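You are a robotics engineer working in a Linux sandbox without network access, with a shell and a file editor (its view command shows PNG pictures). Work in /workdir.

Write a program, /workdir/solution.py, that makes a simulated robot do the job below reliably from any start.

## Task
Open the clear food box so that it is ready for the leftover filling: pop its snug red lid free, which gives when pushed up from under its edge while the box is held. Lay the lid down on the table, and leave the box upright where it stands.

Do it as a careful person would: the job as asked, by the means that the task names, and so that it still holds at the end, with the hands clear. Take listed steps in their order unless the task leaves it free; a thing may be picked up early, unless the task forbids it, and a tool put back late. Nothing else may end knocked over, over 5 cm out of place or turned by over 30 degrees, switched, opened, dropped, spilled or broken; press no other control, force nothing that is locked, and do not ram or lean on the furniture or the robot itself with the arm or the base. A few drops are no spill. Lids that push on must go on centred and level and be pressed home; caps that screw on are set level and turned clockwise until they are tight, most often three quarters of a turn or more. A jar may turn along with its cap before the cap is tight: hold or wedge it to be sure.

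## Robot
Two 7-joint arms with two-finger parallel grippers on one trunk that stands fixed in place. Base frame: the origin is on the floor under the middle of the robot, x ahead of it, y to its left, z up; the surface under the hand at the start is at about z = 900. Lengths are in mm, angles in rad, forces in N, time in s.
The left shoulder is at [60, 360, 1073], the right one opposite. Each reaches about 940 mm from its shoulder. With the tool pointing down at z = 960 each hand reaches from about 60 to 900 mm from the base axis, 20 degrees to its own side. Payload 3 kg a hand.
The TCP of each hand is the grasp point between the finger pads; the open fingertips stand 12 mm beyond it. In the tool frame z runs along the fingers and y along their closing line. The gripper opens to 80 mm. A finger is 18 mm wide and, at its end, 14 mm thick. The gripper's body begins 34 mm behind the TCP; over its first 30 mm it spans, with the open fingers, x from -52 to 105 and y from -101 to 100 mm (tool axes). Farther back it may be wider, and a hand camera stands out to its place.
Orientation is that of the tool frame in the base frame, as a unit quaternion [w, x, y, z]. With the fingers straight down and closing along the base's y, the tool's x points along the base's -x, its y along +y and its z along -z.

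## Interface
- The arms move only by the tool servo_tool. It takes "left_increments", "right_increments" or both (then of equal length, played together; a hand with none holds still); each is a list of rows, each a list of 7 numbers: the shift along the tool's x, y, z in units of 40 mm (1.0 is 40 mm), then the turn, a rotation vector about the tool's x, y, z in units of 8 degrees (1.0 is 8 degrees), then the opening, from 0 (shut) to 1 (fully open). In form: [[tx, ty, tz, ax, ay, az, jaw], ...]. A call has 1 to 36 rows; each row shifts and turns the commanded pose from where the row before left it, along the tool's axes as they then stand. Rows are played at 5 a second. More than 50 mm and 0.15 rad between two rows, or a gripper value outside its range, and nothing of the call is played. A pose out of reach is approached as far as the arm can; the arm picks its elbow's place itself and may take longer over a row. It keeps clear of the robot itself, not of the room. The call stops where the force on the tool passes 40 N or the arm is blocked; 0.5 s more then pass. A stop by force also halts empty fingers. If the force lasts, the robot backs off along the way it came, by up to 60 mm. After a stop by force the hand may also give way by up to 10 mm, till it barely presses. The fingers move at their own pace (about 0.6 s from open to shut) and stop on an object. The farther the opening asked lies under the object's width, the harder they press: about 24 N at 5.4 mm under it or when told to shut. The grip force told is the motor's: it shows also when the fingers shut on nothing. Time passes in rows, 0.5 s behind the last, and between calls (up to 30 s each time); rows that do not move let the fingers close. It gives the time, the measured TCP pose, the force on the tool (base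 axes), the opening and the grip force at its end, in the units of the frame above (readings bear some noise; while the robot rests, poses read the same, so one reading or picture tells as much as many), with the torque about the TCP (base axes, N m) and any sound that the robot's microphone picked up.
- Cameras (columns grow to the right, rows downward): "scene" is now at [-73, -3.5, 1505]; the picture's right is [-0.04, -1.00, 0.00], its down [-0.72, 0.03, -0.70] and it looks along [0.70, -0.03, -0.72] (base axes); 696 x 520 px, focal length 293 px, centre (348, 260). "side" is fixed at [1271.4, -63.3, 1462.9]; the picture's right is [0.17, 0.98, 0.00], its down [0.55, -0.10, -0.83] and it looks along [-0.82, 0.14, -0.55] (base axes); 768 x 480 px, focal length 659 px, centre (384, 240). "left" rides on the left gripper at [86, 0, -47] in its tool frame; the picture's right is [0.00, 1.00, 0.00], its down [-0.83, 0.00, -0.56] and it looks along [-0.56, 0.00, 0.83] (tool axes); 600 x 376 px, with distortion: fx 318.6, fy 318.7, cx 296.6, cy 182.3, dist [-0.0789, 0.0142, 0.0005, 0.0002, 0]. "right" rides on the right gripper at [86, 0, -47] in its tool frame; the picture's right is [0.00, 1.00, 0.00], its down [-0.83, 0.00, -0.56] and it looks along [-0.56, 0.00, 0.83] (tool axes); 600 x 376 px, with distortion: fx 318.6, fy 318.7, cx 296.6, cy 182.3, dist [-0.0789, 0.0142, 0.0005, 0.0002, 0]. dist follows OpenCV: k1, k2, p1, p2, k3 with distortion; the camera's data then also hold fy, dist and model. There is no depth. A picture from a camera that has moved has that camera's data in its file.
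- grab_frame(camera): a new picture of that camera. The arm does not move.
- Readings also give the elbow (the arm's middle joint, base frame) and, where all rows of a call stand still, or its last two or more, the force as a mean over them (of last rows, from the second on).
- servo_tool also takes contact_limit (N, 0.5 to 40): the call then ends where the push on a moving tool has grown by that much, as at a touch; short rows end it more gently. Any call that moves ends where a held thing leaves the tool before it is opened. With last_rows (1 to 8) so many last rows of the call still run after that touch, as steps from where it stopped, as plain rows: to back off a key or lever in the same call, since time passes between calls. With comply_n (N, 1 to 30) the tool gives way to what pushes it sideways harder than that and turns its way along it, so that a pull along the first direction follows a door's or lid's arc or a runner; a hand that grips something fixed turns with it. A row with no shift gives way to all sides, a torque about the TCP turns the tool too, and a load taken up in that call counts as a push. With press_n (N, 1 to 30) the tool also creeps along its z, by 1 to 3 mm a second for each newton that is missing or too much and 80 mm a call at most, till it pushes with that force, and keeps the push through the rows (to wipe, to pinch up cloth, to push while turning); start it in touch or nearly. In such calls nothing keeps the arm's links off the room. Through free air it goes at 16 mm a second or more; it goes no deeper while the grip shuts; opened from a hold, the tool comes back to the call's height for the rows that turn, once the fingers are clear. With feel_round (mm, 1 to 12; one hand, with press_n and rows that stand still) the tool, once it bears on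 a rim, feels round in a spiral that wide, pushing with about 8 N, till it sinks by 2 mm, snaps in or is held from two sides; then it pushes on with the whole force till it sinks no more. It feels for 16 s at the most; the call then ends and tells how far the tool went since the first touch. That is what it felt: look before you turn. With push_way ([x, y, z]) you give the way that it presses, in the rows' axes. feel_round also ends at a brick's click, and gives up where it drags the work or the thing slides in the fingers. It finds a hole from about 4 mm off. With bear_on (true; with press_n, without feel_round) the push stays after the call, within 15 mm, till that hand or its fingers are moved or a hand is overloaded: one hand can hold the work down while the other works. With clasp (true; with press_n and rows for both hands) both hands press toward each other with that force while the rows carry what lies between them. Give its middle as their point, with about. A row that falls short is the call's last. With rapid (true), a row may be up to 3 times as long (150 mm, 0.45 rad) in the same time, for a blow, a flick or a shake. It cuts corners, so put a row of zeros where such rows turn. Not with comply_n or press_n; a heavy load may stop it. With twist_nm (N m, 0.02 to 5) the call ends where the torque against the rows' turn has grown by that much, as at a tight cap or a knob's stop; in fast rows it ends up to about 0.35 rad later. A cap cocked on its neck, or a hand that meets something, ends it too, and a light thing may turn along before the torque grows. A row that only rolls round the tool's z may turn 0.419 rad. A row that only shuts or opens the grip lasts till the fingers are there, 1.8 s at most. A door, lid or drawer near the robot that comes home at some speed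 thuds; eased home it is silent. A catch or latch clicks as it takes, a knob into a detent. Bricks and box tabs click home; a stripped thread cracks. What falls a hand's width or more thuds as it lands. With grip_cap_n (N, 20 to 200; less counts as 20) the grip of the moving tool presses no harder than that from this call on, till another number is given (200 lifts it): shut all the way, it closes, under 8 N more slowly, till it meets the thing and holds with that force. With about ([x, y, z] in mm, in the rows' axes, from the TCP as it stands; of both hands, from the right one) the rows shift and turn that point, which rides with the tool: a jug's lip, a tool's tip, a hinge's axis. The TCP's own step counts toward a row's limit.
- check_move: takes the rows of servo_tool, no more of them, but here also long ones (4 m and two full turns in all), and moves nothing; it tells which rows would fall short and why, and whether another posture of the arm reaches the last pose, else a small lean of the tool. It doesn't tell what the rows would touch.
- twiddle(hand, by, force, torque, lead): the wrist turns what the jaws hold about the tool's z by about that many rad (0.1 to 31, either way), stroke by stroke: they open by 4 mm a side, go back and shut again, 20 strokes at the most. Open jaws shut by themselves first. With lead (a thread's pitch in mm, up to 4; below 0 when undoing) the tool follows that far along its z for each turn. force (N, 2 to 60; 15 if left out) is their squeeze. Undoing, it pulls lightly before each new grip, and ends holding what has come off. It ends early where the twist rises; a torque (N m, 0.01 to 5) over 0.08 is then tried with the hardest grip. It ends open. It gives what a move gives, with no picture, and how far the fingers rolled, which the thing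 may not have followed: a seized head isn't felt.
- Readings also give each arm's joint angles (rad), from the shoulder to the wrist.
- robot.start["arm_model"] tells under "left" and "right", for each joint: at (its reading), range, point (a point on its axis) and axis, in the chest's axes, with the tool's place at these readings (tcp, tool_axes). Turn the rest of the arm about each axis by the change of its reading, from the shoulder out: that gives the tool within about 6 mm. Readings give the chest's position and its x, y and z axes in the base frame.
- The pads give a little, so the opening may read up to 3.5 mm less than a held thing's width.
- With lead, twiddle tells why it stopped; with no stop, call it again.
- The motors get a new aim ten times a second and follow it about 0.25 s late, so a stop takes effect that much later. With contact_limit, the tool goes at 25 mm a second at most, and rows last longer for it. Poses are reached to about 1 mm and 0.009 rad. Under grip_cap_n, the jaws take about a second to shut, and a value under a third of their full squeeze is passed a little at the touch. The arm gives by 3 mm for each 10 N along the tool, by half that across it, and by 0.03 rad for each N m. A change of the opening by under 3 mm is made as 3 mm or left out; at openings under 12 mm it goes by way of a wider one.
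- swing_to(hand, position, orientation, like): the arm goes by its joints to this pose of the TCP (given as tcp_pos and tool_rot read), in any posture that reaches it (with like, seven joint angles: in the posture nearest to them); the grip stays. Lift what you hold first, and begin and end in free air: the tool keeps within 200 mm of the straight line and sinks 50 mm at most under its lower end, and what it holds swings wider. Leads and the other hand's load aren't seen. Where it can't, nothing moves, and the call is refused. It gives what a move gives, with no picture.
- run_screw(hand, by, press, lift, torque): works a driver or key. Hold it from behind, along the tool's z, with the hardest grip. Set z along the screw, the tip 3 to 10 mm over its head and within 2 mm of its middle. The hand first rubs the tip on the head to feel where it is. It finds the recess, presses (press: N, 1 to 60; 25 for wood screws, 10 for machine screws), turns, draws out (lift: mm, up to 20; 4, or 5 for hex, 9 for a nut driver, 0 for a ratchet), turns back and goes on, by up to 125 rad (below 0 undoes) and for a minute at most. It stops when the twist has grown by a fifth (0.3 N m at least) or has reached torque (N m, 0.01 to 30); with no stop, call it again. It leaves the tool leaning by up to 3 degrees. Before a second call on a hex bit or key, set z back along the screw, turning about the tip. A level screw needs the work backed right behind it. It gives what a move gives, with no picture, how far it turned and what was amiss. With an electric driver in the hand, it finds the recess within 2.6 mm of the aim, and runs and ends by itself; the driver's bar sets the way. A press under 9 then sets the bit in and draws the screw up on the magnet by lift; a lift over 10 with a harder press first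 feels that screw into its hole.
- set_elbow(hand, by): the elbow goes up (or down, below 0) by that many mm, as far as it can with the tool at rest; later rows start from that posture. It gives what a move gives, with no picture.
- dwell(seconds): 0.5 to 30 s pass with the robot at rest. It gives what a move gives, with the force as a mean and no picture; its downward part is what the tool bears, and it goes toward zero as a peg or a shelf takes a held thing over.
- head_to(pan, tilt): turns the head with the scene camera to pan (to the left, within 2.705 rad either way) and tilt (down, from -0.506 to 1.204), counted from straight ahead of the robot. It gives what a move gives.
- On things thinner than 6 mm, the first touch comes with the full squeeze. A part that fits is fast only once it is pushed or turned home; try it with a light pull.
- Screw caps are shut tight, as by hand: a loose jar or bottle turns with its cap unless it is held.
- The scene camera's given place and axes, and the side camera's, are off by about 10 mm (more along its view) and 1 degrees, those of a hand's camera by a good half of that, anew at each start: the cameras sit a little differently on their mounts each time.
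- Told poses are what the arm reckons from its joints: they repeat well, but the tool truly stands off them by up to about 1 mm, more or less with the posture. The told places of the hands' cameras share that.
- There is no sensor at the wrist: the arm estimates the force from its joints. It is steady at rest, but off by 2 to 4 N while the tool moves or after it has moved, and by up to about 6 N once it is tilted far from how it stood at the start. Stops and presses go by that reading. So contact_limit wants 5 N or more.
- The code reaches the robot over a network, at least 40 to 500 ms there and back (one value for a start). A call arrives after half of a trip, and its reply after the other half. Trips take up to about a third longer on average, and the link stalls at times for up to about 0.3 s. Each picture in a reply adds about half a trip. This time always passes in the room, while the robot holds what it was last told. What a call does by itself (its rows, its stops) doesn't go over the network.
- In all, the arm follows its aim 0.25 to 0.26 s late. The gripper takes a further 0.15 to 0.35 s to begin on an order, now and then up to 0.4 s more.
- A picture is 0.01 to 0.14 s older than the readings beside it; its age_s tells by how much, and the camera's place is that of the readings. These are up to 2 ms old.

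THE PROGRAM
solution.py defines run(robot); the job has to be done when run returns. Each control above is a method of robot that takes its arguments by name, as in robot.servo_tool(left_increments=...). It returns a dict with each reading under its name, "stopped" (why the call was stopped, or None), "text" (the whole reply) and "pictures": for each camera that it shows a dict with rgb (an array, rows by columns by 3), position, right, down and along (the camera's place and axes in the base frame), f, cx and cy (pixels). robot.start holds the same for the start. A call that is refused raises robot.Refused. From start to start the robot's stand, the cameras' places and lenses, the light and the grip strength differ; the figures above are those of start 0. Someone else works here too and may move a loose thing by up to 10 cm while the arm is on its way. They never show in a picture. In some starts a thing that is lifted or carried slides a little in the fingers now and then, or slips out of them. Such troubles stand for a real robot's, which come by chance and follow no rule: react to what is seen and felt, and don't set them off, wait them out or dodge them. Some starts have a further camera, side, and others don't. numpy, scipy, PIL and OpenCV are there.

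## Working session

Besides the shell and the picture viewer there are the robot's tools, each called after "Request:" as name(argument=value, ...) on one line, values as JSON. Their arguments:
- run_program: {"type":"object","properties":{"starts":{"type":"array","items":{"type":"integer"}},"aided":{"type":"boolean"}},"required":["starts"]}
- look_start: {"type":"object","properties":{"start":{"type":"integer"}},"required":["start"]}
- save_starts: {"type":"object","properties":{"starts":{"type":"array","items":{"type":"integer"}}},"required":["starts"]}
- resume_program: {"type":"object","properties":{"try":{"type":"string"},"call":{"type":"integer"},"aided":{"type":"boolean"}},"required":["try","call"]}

Start 0 reads:
time: 0.0
left_tcp_pos: [563.1, 305.4, 1152.3]
left_tool_rot: [-0.001, 0.0, 1.0, 0.0]
left_wrist_force: [0.0, 0.0, 0.0]
left_ft_torque: [0.0, 0.0, 0.0]
left_opening: 80.0
left_grip_force: 0.0
left_joint angles: [0.049, -0.171, 0.054, 2.054, 0.009, 1.26, 0.101]
left_elbow: [86.9, 354.2, 1398.2]
right_tcp_pos: [571.9, -151.1, 1212.9]
right_tool_rot: [-0.001, 0.0, 1.0, 0.001]
right_wrist_force: [0.0, 0.0, 0.0]
right_ft_torque: [0.0, 0.0, 0.0]
right_opening: 80.0
right_grip_force: 0.2
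right_joint angles: [0.298, -0.028, 0.087, 1.738, 0.005, 1.433, 0.386]
right_elbow: [128.0, -331.9, 1391.0]
chest position: [0.1, 0.2, 1073.0]
chest axes: [[1.0, -0.0002, 0.0], [0.0002, 1.0, 0.0], [0.0, 0.0, 1.0]]
head pan, tilt: [-0.038, 0.799]
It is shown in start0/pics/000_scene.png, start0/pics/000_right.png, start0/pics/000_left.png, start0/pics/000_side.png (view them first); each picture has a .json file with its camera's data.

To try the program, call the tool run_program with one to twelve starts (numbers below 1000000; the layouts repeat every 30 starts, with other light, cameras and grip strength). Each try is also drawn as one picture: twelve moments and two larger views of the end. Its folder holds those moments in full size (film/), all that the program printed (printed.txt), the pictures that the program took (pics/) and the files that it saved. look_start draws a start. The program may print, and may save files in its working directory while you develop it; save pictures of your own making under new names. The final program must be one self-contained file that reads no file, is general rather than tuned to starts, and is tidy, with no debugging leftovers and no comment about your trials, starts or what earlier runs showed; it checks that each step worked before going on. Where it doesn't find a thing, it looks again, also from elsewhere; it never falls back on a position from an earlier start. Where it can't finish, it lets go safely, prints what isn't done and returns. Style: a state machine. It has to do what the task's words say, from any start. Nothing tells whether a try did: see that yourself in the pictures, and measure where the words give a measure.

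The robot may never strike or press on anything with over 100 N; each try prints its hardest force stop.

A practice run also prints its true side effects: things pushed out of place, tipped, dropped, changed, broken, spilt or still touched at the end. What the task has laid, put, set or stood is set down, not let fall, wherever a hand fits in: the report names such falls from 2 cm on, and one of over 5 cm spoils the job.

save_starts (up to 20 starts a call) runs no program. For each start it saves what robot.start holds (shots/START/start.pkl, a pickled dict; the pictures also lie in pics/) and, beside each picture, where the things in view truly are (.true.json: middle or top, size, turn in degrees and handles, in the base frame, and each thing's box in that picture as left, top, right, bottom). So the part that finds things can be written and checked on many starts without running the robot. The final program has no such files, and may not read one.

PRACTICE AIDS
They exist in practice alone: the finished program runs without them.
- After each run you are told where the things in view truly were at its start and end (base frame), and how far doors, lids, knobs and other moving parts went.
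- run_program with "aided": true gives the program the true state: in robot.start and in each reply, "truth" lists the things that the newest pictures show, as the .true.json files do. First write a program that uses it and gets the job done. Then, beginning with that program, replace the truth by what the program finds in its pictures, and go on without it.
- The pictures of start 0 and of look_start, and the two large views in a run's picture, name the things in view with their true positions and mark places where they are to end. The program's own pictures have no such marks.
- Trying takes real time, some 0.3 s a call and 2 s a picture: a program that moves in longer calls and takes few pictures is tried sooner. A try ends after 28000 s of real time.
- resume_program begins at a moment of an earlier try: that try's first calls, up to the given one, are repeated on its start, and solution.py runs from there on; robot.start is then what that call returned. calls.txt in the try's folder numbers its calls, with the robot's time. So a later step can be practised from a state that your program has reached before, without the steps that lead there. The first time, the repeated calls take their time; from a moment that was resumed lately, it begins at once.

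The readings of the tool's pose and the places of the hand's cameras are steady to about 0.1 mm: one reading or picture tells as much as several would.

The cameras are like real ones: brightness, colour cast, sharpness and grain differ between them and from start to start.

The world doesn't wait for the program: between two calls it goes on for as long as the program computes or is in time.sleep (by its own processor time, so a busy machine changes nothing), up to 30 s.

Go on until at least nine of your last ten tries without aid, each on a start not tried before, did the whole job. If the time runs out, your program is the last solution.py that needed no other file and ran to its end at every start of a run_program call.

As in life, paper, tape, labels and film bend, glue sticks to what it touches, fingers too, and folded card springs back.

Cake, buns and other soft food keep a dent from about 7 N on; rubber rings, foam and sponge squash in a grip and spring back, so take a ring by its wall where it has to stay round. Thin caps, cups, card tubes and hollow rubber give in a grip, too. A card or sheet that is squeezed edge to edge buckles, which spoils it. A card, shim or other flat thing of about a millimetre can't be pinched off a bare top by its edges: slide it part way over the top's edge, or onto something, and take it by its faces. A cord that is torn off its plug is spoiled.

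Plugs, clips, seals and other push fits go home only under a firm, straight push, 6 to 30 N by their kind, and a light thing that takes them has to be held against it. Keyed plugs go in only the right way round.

```bash
cd /workdir; ls -laR . | head -50; cat start0/pics/*.json
```

```text
.:
total 16
drwxr-xr-x  4 agent agent 4096 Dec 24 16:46 .
drwxr-xr-x 22 root  root  4096 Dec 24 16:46 ..
drwxr-xr-x  2 agent agent 4096 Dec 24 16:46 pics
drwxr-xr-x  3 agent agent 4096 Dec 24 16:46 start0

./pics:
total 8
drwxr-xr-x 2 agent agent 4096 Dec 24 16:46 .
drwxr-xr-x 4 agent agent 4096 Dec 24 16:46 ..

./start0:
total 12
drwxr-xr-x 3 agent agent 4096 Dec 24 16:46 .
drwxr-xr-x 4 agent agent 4096 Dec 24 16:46 ..
drwxr-xr-x 2 agent agent 4096 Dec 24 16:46 pics

./start0/pics:
total 1472
drwxr-xr-x 2 agent agent   4096 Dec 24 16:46 .
drwxr-xr-x 3 agent agent   4096 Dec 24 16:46 ..
-rw-r--r-- 1 agent agent    272 Jan  1  1970 000_left.json
-rw-r--r-- 1 agent agent 286689 Jan  1  1970 000_left.png
-rw-r--r-- 1 agent agent    270 Jan  1  1970 000_right.json
-rw-r--r-- 1 agent agent 239278 Jan  1  1970 000_right.png
-rw-r--r-- 1 agent agent    196 Jan  1  1970 000_scene.json
-rw-r--r-- 1 agent agent 471247 Jan  1  1970 000_scene.png
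-rw-r--r-- 1 agent agent    196 Jan  1  1970 000_side.json
-rw-r--r-- 1 agent agent 476566 Jan  1  1970 000_side.png
{"position": [476.7, 306.1, 1199.5], "right": [0.0012, 1.0, -0.0004], "down": [0.8275, -0.0008, 0.5614], "along": [0.5614, -0.001, -0.8275], "f": 318.6, "cx": 296.6, "cy": 182.3, "fy": 318.7, "dist": [-0.0789, 0.0142, 0.0005, 0.0002, 0], "model": "radial", "age_s": 0.049}{"position": [486.0, -151.5, 1260.3], "right": [0.0016, 1.0, 0.001], "down": [0.8277, -0.0018, 0.561], "along": [0.561, -0.0001, -0.8277], "f": 318.6, "cx": 296.6, "cy": 182.3, "fy": 318.7, "dist": [-0.0789, 0.0142, 0.0005, 0.0002, 0], "model": "radial", "age_s": 0.019}{"position": [-73.0, -3.5, 1505.0], "right": [-0.0394, -0.9992, 0.0], "down": [-0.7168, 0.0283, -0.6968], "along": [0.6962, -0.0275, -0.7173], "f": 293.2, "cx": 348.0, "cy": 260.0, "age_s": 0.043}{"position": [1271.4, -63.3, 1462.9], "right": [0.1739, 0.9848, 0.0], "down": [0.5462, -0.0964, -0.8321], "along": [-0.8194, 0.1447, -0.5547], "f": 659.4, "cx": 384.0, "cy": 240.0, "age_s": 0.035}
```

View /workdir/start0/pics/000_scene.png

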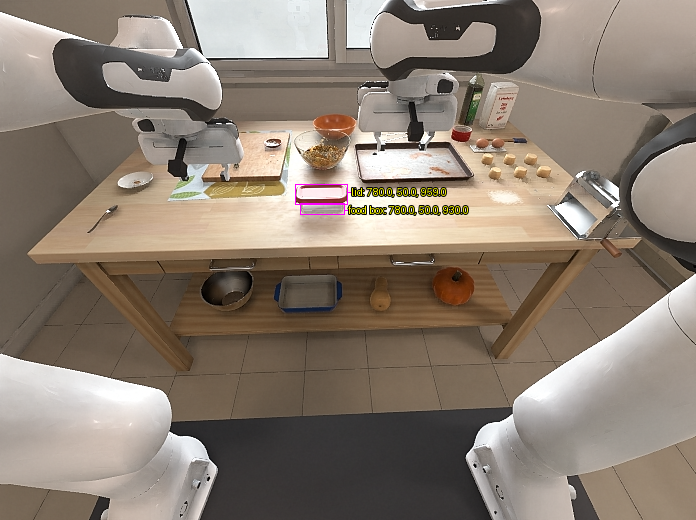

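View /workdir/start0/pics/000_right.png

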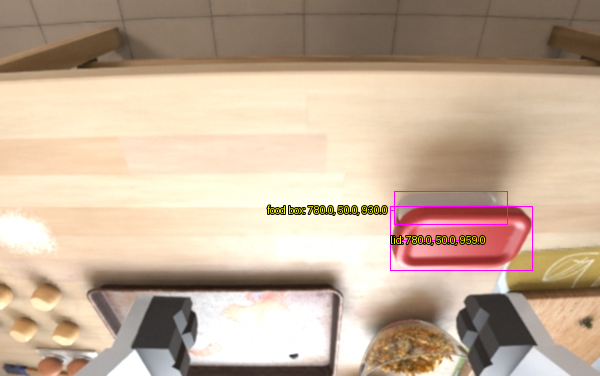

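View /workdir/start0/pics/000_left.png

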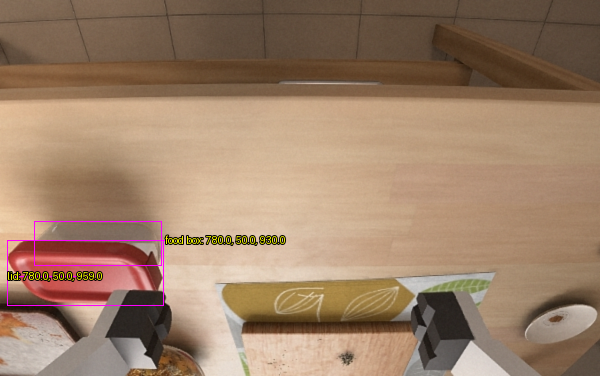

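View /workdir/start0/pics/000_side.png

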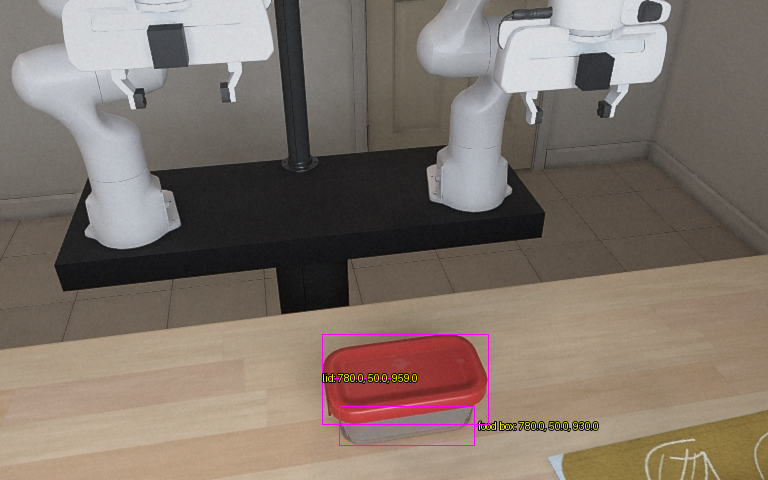

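Request:
save_starts(starts=[0,1,2,3,4,5,6,7,8,9,10,11,12,13,14,15,16,17,18,19])

```text
shots/0: start.pkl, pics/000_scene.true.json, pics/000_right.true.json, pics/000_left.true.json, pics/000_side.true.json
shots/1: start.pkl, pics/000_scene.true.json, pics/000_right.true.json, pics/000_left.true.json, pics/000_side.true.json
shots/2: start.pkl, pics/000_scene.true.json, pics/000_right.true.json, pics/000_left.true.json, pics/000_side.true.json
shots/3: start.pkl, pics/000_scene.true.json, pics/000_right.true.json, pics/000_left.true.json, pics/000_side.true.json
shots/4: start.pkl, pics/000_scene.true.json, pics/000_right.true.json, pics/000_left.true.json, pics/000_side.true.json
shots/5: start.pkl, pics/000_scene.true.json, pics/000_right.true.json, pics/000_left.true.json, pics/000_side.true.json
shots/6: start.pkl, pics/000_scene.true.json, pics/000_right.true.json, pics/000_left.true.json, pics/000_side.true.json
shots/7: start.pkl, pics/000_scene.true.json, pics/000_right.true.json, pics/000_left.true.json, pics/000_side.true.json
shots/8: start.pkl, pics/000_scene.true.json, pics/000_right.true.json, pics/000_left.true.json, pics/000_side.true.json
shots/9: start.pkl, pics/000_scene.true.json, pics/000_right.true.json, pics/000_left.true.json, pics/000_side.true.json
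shots/10: start.pkl, pics/000_scene.true.json, pics/000_right.true.json, pics/000_left.true.json, pics/000_side.true.json
shots/11: start.pkl, pics/000_scene.true.json, pics/000_right.true.json, pics/000_left.true.json, pics/000_side.true.json
shots/12: start.pkl, pics/000_scene.true.json, pics/000_right.true.json, pics/000_left.true.json, pics/000_side.true.json
shots/13: start.pkl, pics/000_scene.true.json, pics/000_right.true.json, pics/000_left.true.json, pics/000_side.true.json
shots/14: start.pkl, pics/000_scene.true.json, pics/000_right.true.json, pics/000_left.true.json, pics/000_side.true.json
shots/15: start.pkl, pics/000_scene.true.json, pics/000_right.true.json, pics/000_left.true.json, pics/000_side.true.json
shots/16: start.pkl, pics/000_scene.true.json, pics/000_right.true.json, pics/000_left.true.json, pics/000_side.true.json
shots/17: start.pkl, pics/000_scene.true.json, pics/000_right.true.json, pics/000_left.true.json, pics/000_side.true.json
shots/18: start.pkl, pics/000_scene.true.json, pics/000_right.true.json, pics/000_left.true.json, pics/000_side.true.json
shots/19: start.pkl, pics/000_scene.true.json, pics/000_right.true.json, pics/000_left.true.json, pics/000_side.true.json
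```

```bash
cd /workdir; ls -R shots | head -40; nproc; free -g; python3 -c "import cv2, scipy, numpy; print(cv2.__version__, scipy.__version__, numpy.__version__)"; python3 --version
```

```text
shots:
0
1
10
11
12
13
14
15
16
17
18
19
2
3
4
5
6
7
8
9

shots/0:
pics
start.pkl

shots/0/pics:
000_left.json
000_left.png
000_left.true.json
000_right.json
000_right.png
000_right.true.json
000_scene.json
000_scene.png
000_scene.true.json
000_side.json
000_side.png
000_side.true.json

2
               total        used        free      shared  buff/cache   available
Mem:               3           0           3           0           0           3
Swap:              0           0           0
4.12.0 1.16.1 2.3.5
Python 3.13.15
```

Request:
save_starts(starts=[20,21,22,23,24,25,26,27,28,29])

```text
shots/20: start.pkl, pics/000_scene.true.json, pics/000_right.true.json, pics/000_left.true.json, pics/000_side.true.json
shots/21: start.pkl, pics/000_scene.true.json, pics/000_right.true.json, pics/000_left.true.json, pics/000_side.true.json
shots/22: start.pkl, pics/000_scene.true.json, pics/000_right.true.json, pics/000_left.true.json, pics/000_side.true.json
shots/23: start.pkl, pics/000_scene.true.json, pics/000_right.true.json, pics/000_left.true.json, pics/000_side.true.json
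shots/24: start.pkl, pics/000_scene.true.json, pics/000_right.true.json, pics/000_left.true.json, pics/000_side.true.json
shots/25: start.pkl, pics/000_scene.true.json, pics/000_right.true.json, pics/000_left.true.json, pics/000_side.true.json
shots/26: start.pkl, pics/000_scene.true.json, pics/000_right.true.json, pics/000_left.true.json, pics/000_side.true.json
shots/27: start.pkl, pics/000_scene.true.json, pics/000_right.true.json, pics/000_left.true.json, pics/000_side.true.json
shots/28: start.pkl, pics/000_scene.true.json, pics/000_right.true.json, pics/000_left.true.json, pics/000_side.true.json
shots/29: start.pkl, pics/000_scene.true.json, pics/000_right.true.json, pics/000_left.true.json, pics/000_side.true.json
```

```bash
cd /workdir; cat shots/0/pics/000_scene.true.json; echo; cat shots/0/pics/000_side.true.json; echo; python3 -c "
import pickle
d=pickle.load(open('shots/0/start.pkl','rb'))
for k,v in d.items():
    if k=='pictures':
        for c,p in v.items():
            print(c,{a:(b if a!='rgb' else b.shape) for a,b in p.items()})
    else: print(k,':',v)
"
```

```text
{"time_s": 0.0, "things": [{"name": "food box", "centre": [780.0, 50.0, 930.0], "size": [162.0, 90.0, 61.0], "yaw": -90.0, "tilt": 0, "foot_top_z": [900.0, 961.0], "box": [300, 203, 344, 214]}, {"name": "lid", "centre": [780.0, 50.0, 959.0], "size": [170.0, 98.0, 17.0], "yaw": -90.0, "tilt": 0, "foot_top_z": [951.0, 968.0], "box": [295, 184, 347, 204]}]}
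{"time_s": 0.0, "things": [{"name": "food box", "centre": [780.0, 50.0, 930.0], "size": [162.0, 90.0, 61.0], "yaw": -90.0, "tilt": 0, "foot_top_z": [900.0, 961.0], "box": [339, 406, 474, 445]}, {"name": "lid", "centre": [780.0, 50.0, 959.0], "size": [170.0, 98.0, 17.0], "yaw": -90.0, "tilt": 0, "foot_top_z": [951.0, 968.0], "box": [322, 334, 488, 424]}]}
stopped : None
text : time: 0.0
left_tcp_pos: [563.1, 305.4, 1152.3]
left_tool_rot: [-0.001, 0.0, 1.0, 0.0]
left_wrist_force: [0.0, 0.0, 0.0]
left_ft_torque: [0.0, 0.0, 0.0]
left_opening: 80.0
left_grip_force: 0.0
left_joint angles: [0.049, -0.171, 0.054, 2.054, 0.009, 1.26, 0.101]
left_elbow: [86.9, 354.2, 1398.2]
right_tcp_pos: [571.9, -151.1, 1212.9]
right_tool_rot: [-0.001, 0.0, 1.0, 0.001]
right_wrist_force: [0.0, 0.0, 0.0]
right_ft_torque: [0.0, 0.0, 0.0]
right_opening: 80.0
right_grip_force: 0.2
right_joint angles: [0.298, -0.028, 0.087, 1.738, 0.005, 1.433, 0.386]
right_elbow: [128.0, -331.9, 1391.0]
chest position: [0.1, 0.2, 1073.0]
chest axes: [[1.0, -0.0002, 0.0], [0.0002, 1.0, 0.0], [0.0, 0.0, 1.0]]
head pan, tilt: [-0.038, 0.799]
time : 0.0
left_tcp_pos : [563.1, 305.4, 1152.3]
left_tool_rot : [-0.001, 0.0, 1.0, 0.0]
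left_wrist_force : [0.0, 0.0, 0.0]
left_ft_torque : [0.0, 0.0, 0.0]
left_opening : 80.0
left_grip_force : 0.0
left_joint angles : [0.049, -0.171, 0.054, 2.054, 0.009, 1.26, 0.101]
left_elbow : [86.9, 354.2, 1398.2]
right_tcp_pos : [571.9, -151.1, 1212.9]
right_tool_rot : [-0.001, 0.0, 1.0, 0.001]
right_wrist_force : [0.0, 0.0, 0.0]
right_ft_torque : [0.0, 0.0, 0.0]
right_opening : 80.0
right_grip_force : 0.2
right_joint angles : [0.298, -0.028, 0.087, 1.738, 0.005, 1.433, 0.386]
right_elbow : [128.0, -331.9, 1391.0]
chest position : [0.1, 0.2, 1073.0]
chest axes : [[1.0, -0.0002, 0.0], [0.0002, 1.0, 0.0], [0.0, 0.0, 1.0]]
head pan, tilt : [-0.038, 0.799]
scene {'position': array([ -73. ,   -3.5, 1505. ]), 'right': array([-0.0394, -0.9992,  0.    ]), 'down': array([-0.7168,  0.0283, -0.6968]), 'along': array([ 0.6962, -0.0275, -0.7173]), 'f': 293.2, 'cx': 348.0, 'cy': 260.0, 'age_s': 0.043, 'rgb': (520, 696, 3)}
right {'position': array([ 486. , -151.5, 1260.3]), 'right': array([0.0016, 1.    , 0.001 ]), 'down': array([ 0.8277, -0.0018,  0.561 ]), 'along': array([ 5.610e-01, -1.000e-04, -8.277e-01]), 'f': 318.6, 'cx': 296.6, 'cy': 182.3, 'fy': 318.7, 'dist': array([-0.0789,  0.0142,  0.0005,  0.0002,  0.    ]), 'model': 'radial', 'age_s': 0.019, 'rgb': (376, 600, 3)}
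left {'position': array([ 476.7,  306.1, 1199.5]), 'right': array([ 1.2e-03,  1.0e+00, -4.0e-04]), 'down': array([ 8.275e-01, -8.000e-04,  5.614e-01]), 'along': array([ 0.5614, -0.001 , -0.8275]), 'f': 318.6, 'cx': 296.6, 'cy': 182.3, 'fy': 318.7, 'dist': array([-0.0789,  0.0142,  0.0005,  0.0002,  0.    ]), 'model': 'radial', 'age_s': 0.049, 'rgb': (376, 600, 3)}
side {'position': array([1271.4,  -63.3, 1462.9]), 'right': array([0.1739, 0.9848, 0.    ]), 'down': array([ 0.5462, -0.0964, -0.8321]), 'along': array([-0.8194,  0.1447, -0.5547]), 'f': 659.4, 'cx': 384.0, 'cy': 240.0, 'age_s': 0.035, 'rgb': (480, 768, 3)}
arm_model : {'left': {'at': [0.04922, -0.17174, 0.0548, 2.05373, 0.00908, 1.2603, 0.10071], 'range': [[-2.86234, 2.86234], [-1.72788, 1.72788], [-2.86234, 2.86234], [0.10472, 3.03687], [-2.86234, 2.86234], [-0.57596, 3.12414], [-3.64774, 2.07694]], 'point': [[60.0, 360.0, 0.0], [60.0, 360.0, 0.0], [6.1, 362.7, 311.4], [86.9, 354.1, 325.4], [475.7, 314.2, 286.3], [475.7, 314.2, 286.3], [563.1, 305.5, 179.2]], 'axis': [[0.0, 0.0, -1.0], [0.0492, 0.9988, 0.0], [0.1707, -0.0084, -0.9853], [0.1031, 0.9946, 0.0094], [-0.9471, 0.0953, 0.3065], [0.1003, 0.995, 0.0007], [0.0009, -0.0008, 1.0]], 'slides': [False, False, False, False, False, False, False], 'tcp': [563.0, 305.5, 79.2], 'tool_axes': [[-1.0, -0.0001, 0.0009], [-0.0001, 1.0, 0.0008], [-0.0009, 0.0008, -1.0]]}, 'right': {'at': [0.29828, -0.02845, 0.08709, 1.73765, 0.00489, 1.43292, 0.38519], 'range': [[-2.86234, 2.86234], [-1.72788, 1.72788], [-2.86234, 2.86234], [0.10472, 3.03687], [-2.86234, 2.86234], [-0.57596, 3.12414], [-3.64774, 2.07694]], 'point': [[60.0, -360.0, 0.0], [60.0, -360.0, 0.0], [51.4, -362.6, 315.9], [127.8, -331.6, 318.2], [490.8, -184.3, 346.9], [490.8, -184.3, 346.9], [572.2, -151.1, 239.9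]], 'axis': [[0.0, 0.0, 1.0], [-0.2939, 0.9558, 0.0], [-0.0272, -0.0084, 0.9996], [-0.376, 0.9266, -0.0025], [0.9179, 0.372, -0.138], [-0.3753, 0.9269, 0.0024], [-0.0014, 0.002, -1.0]], 'slides': [False, False, False, False, False, False, False], 'tcp': [572.1, -150.8, 139.9], 'tool_axes': [[-1.0, 0.0004, 0.0014], [0.0004, 1.0, 0.002], [-0.0014, 0.002, -1.0]]}}
```

```bash
cd /workdir; python3 -c "
import pickle,json,glob
for s in range(30):
    d=pickle.load(open(f'shots/{s}/start.pkl','rb'))
    th={}
    for f in glob.glob(f'shots/{s}/pics/*.true.json'):
        for t in json.load(open(f))['things']: th[t['name']]=t
    print(s,list(d['pictures']),d['left_tcp_pos'],d['right_tcp_pos'],d['head pan, tilt'])
    for n,t in th.items(): print('    ',n,t['centre'],t['size'],t['yaw'],t['foot_top_z'])
"
python3 -c "
from PIL import Image
import pickle
for k in range(3):
    W=Image.new('RGB',(464*4,347*3))
    for i in range(10):
        s=k*10+i
        d=pickle.load(open(f'/workdir/shots/{s}/start.pkl','rb'))
        im=Image.fromarray(d['pictures']['scene']['rgb'])
        W.paste(im.resize((464,347)),((i%4)*464,(i//4)*347))
    W.save(f'/tmp/sheet{k}.png')
"
```

```text
0 ['scene', 'right', 'left', 'side'] [563.1, 305.4, 1152.3] [571.9, -151.1, 1212.9] [-0.038, 0.799]
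     food box [780.0, 50.0, 930.0] [162.0, 90.0, 61.0] -90.0 [900.0, 961.0]
     lid [780.0, 50.0, 959.0] [170.0, 98.0, 17.0] -90.0 [951.0, 968.0]
1 ['scene', 'right', 'left', 'side'] [541.7, 188.2, 1201.0] [585.8, -278.4, 1216.5] [0.04, 0.714]
     food box [830.0, 0.0, 930.0] [162.0, 90.0, 61.0] -90.0 [900.0, 961.0]
     lid [830.0, 0.0, 959.0] [170.0, 98.0, 17.0] -90.0 [951.0, 968.0]
2 ['scene', 'right', 'left', 'side'] [510.7, 248.4, 1147.4] [507.6, -249.8, 1147.7] [-0.176, 0.71]
     food box [780.0, 0.0, 930.0] [162.0, 90.0, 61.0] -90.0 [900.0, 961.0]
     lid [780.0, 0.0, 959.0] [170.0, 98.0, 17.0] -90.0 [951.0, 968.0]
3 ['scene', 'right', 'left', 'side'] [552.1, 219.1, 1216.9] [608.2, -156.1, 1219.6] [0.162, 0.684]
     food box [780.0, 50.0, 930.0] [162.0, 90.0, 61.0] -90.0 [900.0, 961.0]
     lid [780.0, 50.0, 959.0] [170.0, 98.0, 17.0] -90.0 [951.0, 968.0]
4 ['scene', 'right', 'left', 'side'] [483.1, 262.8, 1221.3] [622.2, -314.8, 1182.3] [0.07, 0.546]
     food box [830.0, 0.0, 930.0] [162.0, 90.0, 61.0] -90.0 [900.0, 961.0]
     lid [830.0, 0.0, 959.0] [170.0, 98.0, 17.0] -90.0 [951.0, 968.0]
5 ['scene', 'right', 'left', 'side'] [492.6, 232.4, 1225.7] [599.4, -227.8, 1199.3] [-0.01, 0.522]
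     food box [780.0, 0.0, 930.0] [162.0, 90.0, 61.0] -90.0 [900.0, 961.0]
     lid [780.0, 0.0, 959.0] [170.0, 98.0, 17.0] -90.0 [951.0, 968.0]
6 ['scene', 'right', 'left', 'side'] [456.3, 252.6, 1189.8] [647.5, -249.9, 1204.3] [0.302, 0.721]
     food box [780.0, 50.0, 930.0] [162.0, 90.0, 61.0] -90.0 [900.0, 961.0]
     lid [780.0, 50.0, 959.0] [170.0, 98.0, 17.0] -90.0 [951.0, 968.0]
7 ['scene', 'right', 'left', 'side'] [480.5, 219.5, 1199.9] [535.6, -259.2, 1224.6] [-0.332, 0.658]
     food box [830.0, 0.0, 930.0] [162.0, 90.0, 61.0] -90.0 [900.0, 961.0]
8 ['scene', 'right', 'left', 'side'] [641.4, 206.1, 1171.4] [596.5, -320.3, 1181.6] [-0.084, 0.73]
     food box [780.0, 0.0, 930.0] [162.0, 90.0, 61.0] -90.0 [900.0, 961.0]
     lid [780.0, 0.0, 959.0] [170.0, 98.0, 17.0] -90.0 [951.0, 968.0]Traceback (most recent call last):
  File "<string>", line 9, in <module>
    for n,t in th.items(): print('    ',n,t['centre'],t['size'],t['yaw'],t['foot_top_z'])
                                                      ~^^^^^^^^
KeyError: 'size'
```

```bash
cd /workdir; python3 -c "
import pickle,json,glob
for s in range(7,30):
    d=pickle.load(open(f'shots/{s}/start.pkl','rb'))
    th={}
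    for f in glob.glob(f'shots/{s}/pics/*.true.json'):
        for t in json.load(open(f))['things']:
            if 'size' in t: th[t['name']]=t
            else: print('   ??',f,t)
    print(s,list(d['pictures']),d['left_tcp_pos'],d['right_tcp_pos'],d['head pan, tilt'])
    for n,t in th.items(): print('    ',n,t['centre'],t['size'],t['yaw'],t['foot_top_z'])
"
```

```text
7 ['scene', 'right', 'left', 'side'] [480.5, 219.5, 1199.9] [535.6, -259.2, 1224.6] [-0.332, 0.658]
     food box [830.0, 0.0, 930.0] [162.0, 90.0, 61.0] -90.0 [900.0, 961.0]
   ?? shots/8/pics/000_side.true.json {'name': 'left table drawer', 'centre': [829.0, 300.0, 778.0], 'handles': [[602.0, 300.0, 795.0]], 'moves': 'slides', 'axis': [-1.0, 0.0, 0.0], 'now': 0.0, 'shut_open': [0.0, 360.0]}
   ?? shots/8/pics/000_scene.true.json {'name': 'left table drawer', 'centre': [829.0, 300.0, 778.0], 'handles': [[602.0, 300.0, 795.0]], 'moves': 'slides', 'axis': [-1.0, 0.0, 0.0], 'now': 0.0, 'shut_open': [0.0, 360.0], 'box': [122, 279, 306, 305]}
   ?? shots/8/pics/000_right.true.json {'name': 'left table drawer', 'centre': [829.0, 300.0, 778.0], 'handles': [[602.0, 300.0, 795.0]], 'moves': 'slides', 'axis': [-1.0, 0.0, 0.0], 'now': 0.0, 'shut_open': [0.0, 360.0]}
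   ?? shots/8/pics/000_left.true.json {'name': 'left table drawer', 'centre': [829.0, 300.0, 778.0], 'handles': [[602.0, 300.0, 795.0]], 'moves': 'slides', 'axis': [-1.0, 0.0, 0.0], 'now': 0.0, 'shut_open': [0.0, 360.0]}
8 ['scene', 'right', 'left', 'side'] [641.4, 206.1, 1171.4] [596.5, -320.3, 1181.6] [-0.084, 0.73]
     food box [780.0, 0.0, 930.0] [162.0, 90.0, 61.0] -90.0 [900.0, 961.0]
     lid [780.0, 0.0, 959.0] [170.0, 98.0, 17.0] -90.0 [951.0, 968.0]
9 ['scene', 'right', 'left', 'side'] [530.5, 308.5, 1188.0] [531.3, -182.6, 1233.1] [-0.148, 0.576]
     food box [780.0, 50.0, 930.0] [162.0, 90.0, 61.0] -90.0 [900.0, 961.0]
     lid [780.0, 50.0, 959.0] [170.0, 98.0, 17.0] -90.0 [951.0, 968.0]
10 ['scene', 'right', 'left', 'side'] [535.7, 249.9, 1205.2] [611.3, -317.0, 1144.5] [0.082, 0.721]
     food box [830.0, 0.0, 930.0] [162.0, 90.0, 61.0] -90.0 [900.0, 961.0]
     lid [830.0, 0.0, 959.0] [170.0, 98.0, 17.0] -90.0 [951.0, 968.0]
   ?? shots/11/pics/000_side.true.json {'name': 'left table drawer', 'centre': [829.0, 300.0, 778.0], 'handles': [[602.0, 300.0, 795.0]], 'moves': 'slides', 'axis': [-1.0, 0.0, 0.0], 'now': 0.0, 'shut_open': [0.0, 360.0]}
   ?? shots/11/pics/000_scene.true.json {'name': 'left table drawer', 'centre': [829.0, 300.0, 778.0], 'handles': [[602.0, 300.0, 795.0]], 'moves': 'slides', 'axis': [-1.0, 0.0, 0.0], 'now': 0.0, 'shut_open': [0.0, 360.0], 'box': [113, 263, 289, 306]}
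   ?? shots/11/pics/000_right.true.json {'name': 'left table drawer', 'centre': [829.0, 300.0, 778.0], 'handles': [[602.0, 300.0, 795.0]], 'moves': 'slides', 'axis': [-1.0, 0.0, 0.0], 'now': 0.0, 'shut_open': [0.0, 360.0], 'box': [582, 114, 611, 124]}
   ?? shots/11/pics/000_left.true.json {'name': 'left table drawer', 'centre': [829.0, 300.0, 778.0], 'handles': [[602.0, 300.0, 795.0]], 'moves': 'slides', 'axis': [-1.0, 0.0, 0.0], 'now': 0.0, 'shut_open': [0.0, 360.0]}
11 ['scene', 'right', 'left', 'side'] [634.9, 233.7, 1160.6] [525.1, -180.0, 1141.5] [-0.209, 0.789]
     food box [780.0, 0.0, 930.0] [162.0, 90.0, 61.0] -90.0 [900.0, 961.0]
     lid [780.0, 0.0, 959.0] [170.0, 98.0, 17.0] -90.0 [951.0, 968.0]
12 ['scene', 'right', 'left', 'side'] [493.0, 251.9, 1223.9] [545.6, -174.9, 1167.8] [-0.19, 0.62]
     food box [780.0, 50.0, 930.0] [162.0, 90.0, 61.0] -90.0 [900.0, 961.0]
     lid [780.0, 50.0, 959.0] [170.0, 98.0, 17.0] -90.0 [951.0, 968.0]
13 ['scene', 'right', 'left', 'side'] [579.1, 244.8, 1221.7] [525.9, -197.6, 1232.6] [-0.147, 0.74]
     food box [830.0, 0.0, 930.0] [162.0, 90.0, 61.0] -90.0 [900.0, 961.0]
     lid [830.0, 0.0, 959.0] [170.0, 98.0, 17.0] -90.0 [951.0, 968.0]
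14 ['scene', 'right', 'left', 'side'] [519.5, 214.5, 1208.2] [637.8, -202.2, 1178.8] [-0.232, 0.688]
     food box [780.0, 0.0, 930.0] [162.0, 90.0, 61.0] -90.0 [900.0, 961.0]
     lid [780.0, 0.0, 959.0] [170.0, 98.0, 17.0] -90.0 [951.0, 968.0]
15 ['scene', 'right', 'left', 'side'] [584.6, 225.8, 1158.4] [500.7, -142.0, 1186.5] [-0.162, 0.723]
     food box [780.0, 50.0, 930.0] [162.0, 90.0, 61.0] -90.0 [900.0, 961.0]
     lid [780.0, 50.0, 959.0] [170.0, 98.0, 17.0] -90.0 [951.0, 968.0]
16 ['scene', 'right', 'left', 'side'] [550.3, 291.7, 1209.9] [529.7, -218.2, 1187.1] [0.038, 0.667]
     food box [830.0, 0.0, 930.0] [162.0, 90.0, 61.0] -90.0 [900.0, 961.0]
     lid [830.0, 0.0, 959.0] [170.0, 98.0, 17.0] -90.0 [951.0, 968.0]
17 ['scene', 'right', 'left', 'side'] [599.1, 226.5, 1240.0] [467.4, -227.3, 1137.8] [0.3, 0.469]
     food box [780.0, 0.0, 930.0] [162.0, 90.0, 61.0] -90.0 [900.0, 961.0]
     lid [780.0, 0.0, 959.0] [170.0, 98.0, 17.0] -90.0 [951.0, 968.0]
18 ['scene', 'right', 'left', 'side'] [457.9, 286.4, 1194.0] [585.6, -254.3, 1231.1] [0.333, 0.717]
     food box [780.0, 50.0, 930.0] [162.0, 90.0, 61.0] -90.0 [900.0, 961.0]
19 ['scene', 'right', 'left', 'side'] [614.1, 287.5, 1182.5] [502.2, -209.6, 1157.5] [0.086, 0.351]
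     food box [830.0, 0.0, 930.0] [162.0, 90.0, 61.0] -90.0 [900.0, 961.0]
     lid [830.0, 0.0, 959.0] [170.0, 98.0, 17.0] -90.0 [951.0, 968.0]
20 ['scene', 'right', 'left', 'side'] [523.4, 243.7, 1224.6] [600.9, -225.2, 1188.7] [0.223, 0.571]
     food box [780.0, 0.0, 930.0] [162.0, 90.0, 61.0] -90.0 [900.0, 961.0]
     lid [780.0, 0.0, 959.0] [170.0, 98.0, 17.0] -90.0 [951.0, 968.0]
21 ['scene', 'right', 'left', 'side'] [562.8, 200.7, 1205.4] [522.2, -184.2, 1140.8] [0.176, 0.642]
     food box [830.0, 0.0, 930.0] [162.0, 90.0, 61.0] -90.0 [900.0, 961.0]
     lid [830.0, 0.0, 959.0] [170.0, 98.0, 17.0] -90.0 [951.0, 968.0]
22 ['scene', 'right', 'left', 'side'] [577.4, 203.6, 1177.2] [557.9, -185.8, 1227.8] [-0.332, 0.517]
     food box [780.0, 0.0, 930.0] [162.0, 90.0, 61.0] -90.0 [900.0, 961.0]
     lid [780.0, 0.0, 959.0] [170.0, 98.0, 17.0] -90.0 [951.0, 968.0]
23 ['scene', 'right', 'left', 'side'] [499.2, 156.2, 1145.5] [512.1, -208.2, 1183.4] [-0.225, 0.546]
     food box [830.0, 0.0, 930.0] [162.0, 90.0, 61.0] -90.0 [900.0, 961.0]
     lid [830.0, 0.0, 959.0] [170.0, 98.0, 17.0] -90.0 [951.0, 968.0]
24 ['scene', 'right', 'left', 'side'] [609.7, 280.2, 1238.6] [533.7, -271.0, 1159.9] [0.164, 0.826]
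     food box [780.0, 0.0, 930.0] [162.0, 90.0, 61.0] -90.0 [900.0, 961.0]
     lid [780.0, 0.0, 959.0] [170.0, 98.0, 17.0] -90.0 [951.0, 968.0]
   ?? shots/25/pics/000_side.true.json {'name': 'left table drawer', 'centre': [829.0, 300.0, 778.0], 'handles': [[602.0, 300.0, 795.0]], 'moves': 'slides', 'axis': [-1.0, 0.0, 0.0], 'now': 0.0, 'shut_open': [0.0, 360.0]}
   ?? shots/25/pics/000_scene.true.json {'name': 'left table drawer', 'centre': [829.0, 300.0, 778.0], 'handles': [[602.0, 300.0, 795.0]], 'moves': 'slides', 'axis': [-1.0, 0.0, 0.0], 'now': 0.0, 'shut_open': [0.0, 360.0], 'box': [136, 346, 315, 367]}
   ?? shots/25/pics/000_right.true.json {'name': 'left table drawer', 'centre': [829.0, 300.0, 778.0], 'handles': [[602.0, 300.0, 795.0]], 'moves': 'slides', 'axis': [-1.0, 0.0, 0.0], 'now': 0.0, 'shut_open': [0.0, 360.0], 'box': [554, 79, 610, 83]}
   ?? shots/25/pics/000_left.true.json {'name': 'left table drawer', 'centre': [829.0, 300.0, 778.0], 'handles': [[602.0, 300.0, 795.0]], 'moves': 'slides', 'axis': [-1.0, 0.0, 0.0], 'now': 0.0, 'shut_open': [0.0, 360.0]}
25 ['scene', 'right', 'left', 'side'] [625.0, 249.2, 1139.5] [553.5, -173.9, 1211.8] [-0.063, 0.55]
     food box [780.0, 0.0, 930.0] [162.0, 90.0, 61.0] -90.0 [900.0, 961.0]
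     lid [780.0, 0.0, 959.0] [170.0, 98.0, 17.0] -90.0 [951.0, 968.0]
26 ['scene', 'right', 'left', 'side'] [613.1, 215.5, 1186.5] [502.5, -241.0, 1241.3] [0.154, 0.782]
     food box [780.0, 0.0, 930.0] [162.0, 90.0, 61.0] -90.0 [900.0, 961.0]
     lid [780.0, 0.0, 959.0] [170.0, 98.0, 17.0] -90.0 [951.0, 968.0]
   ?? shots/27/pics/000_side.true.json {'name': 'right table drawer', 'centre': [829.0, -300.0, 778.0], 'handles': [[602.0, -300.0, 795.0]], 'moves': 'slides', 'axis': [-1.0, 0.0, 0.0], 'now': 0.0, 'shut_open': [0.0, 360.0]}
   ?? shots/27/pics/000_scene.true.json {'name': 'right table drawer', 'centre': [829.0, -300.0, 778.0], 'handles': [[602.0, -300.0, 795.0]], 'moves': 'slides', 'axis': [-1.0, 0.0, 0.0], 'now': 0.0, 'shut_open': [0.0, 360.0], 'box': [339, 262, 495, 285]}
   ?? shots/27/pics/000_right.true.json {'name': 'right table drawer', 'centre': [829.0, -300.0, 778.0], 'handles': [[602.0, -300.0, 795.0]], 'moves': 'slides', 'axis': [-1.0, 0.0, 0.0], 'now': 0.0, 'shut_open': [0.0, 360.0]}
   ?? shots/27/pics/000_left.true.json {'name': 'right table drawer', 'centre': [829.0, -300.0, 778.0], 'handles': [[602.0, -300.0, 795.0]], 'moves': 'slides', 'axis': [-1.0, 0.0, 0.0], 'now': 0.0, 'shut_open': [0.0, 360.0]}
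27 ['scene', 'right', 'left', 'side'] [590.7, 228.7, 1175.3] [588.7, -230.9, 1149.7] [-0.082, 0.737]
     food box [780.0, 0.0, 930.0] [162.0, 90.0, 61.0] -90.0 [900.0, 961.0]
     lid [780.0, 0.0, 959.0] [170.0, 98.0, 17.0] -90.0 [951.0, 968.0]
28 ['scene', 'right', 'left', 'side'] [532.3, 289.2, 1227.5] [652.9, -236.7, 1212.8] [0.236, 0.443]
     food box [780.0, 0.0, 930.0] [162.0, 90.0, 61.0] -90.0 [900.0, 961.0]
     lid [780.0, 0.0, 959.0] [170.0, 98.0, 17.0] -90.0 [951.0, 968.0]
29 ['scene', 'right', 'left', 'side'] [477.3, 248.6, 1202.1] [515.5, -278.0, 1245.7] [0.143, 0.442]
     food box [780.0, 0.0, 930.0] [162.0, 90.0, 61.0] -90.0 [900.0, 961.0]
```

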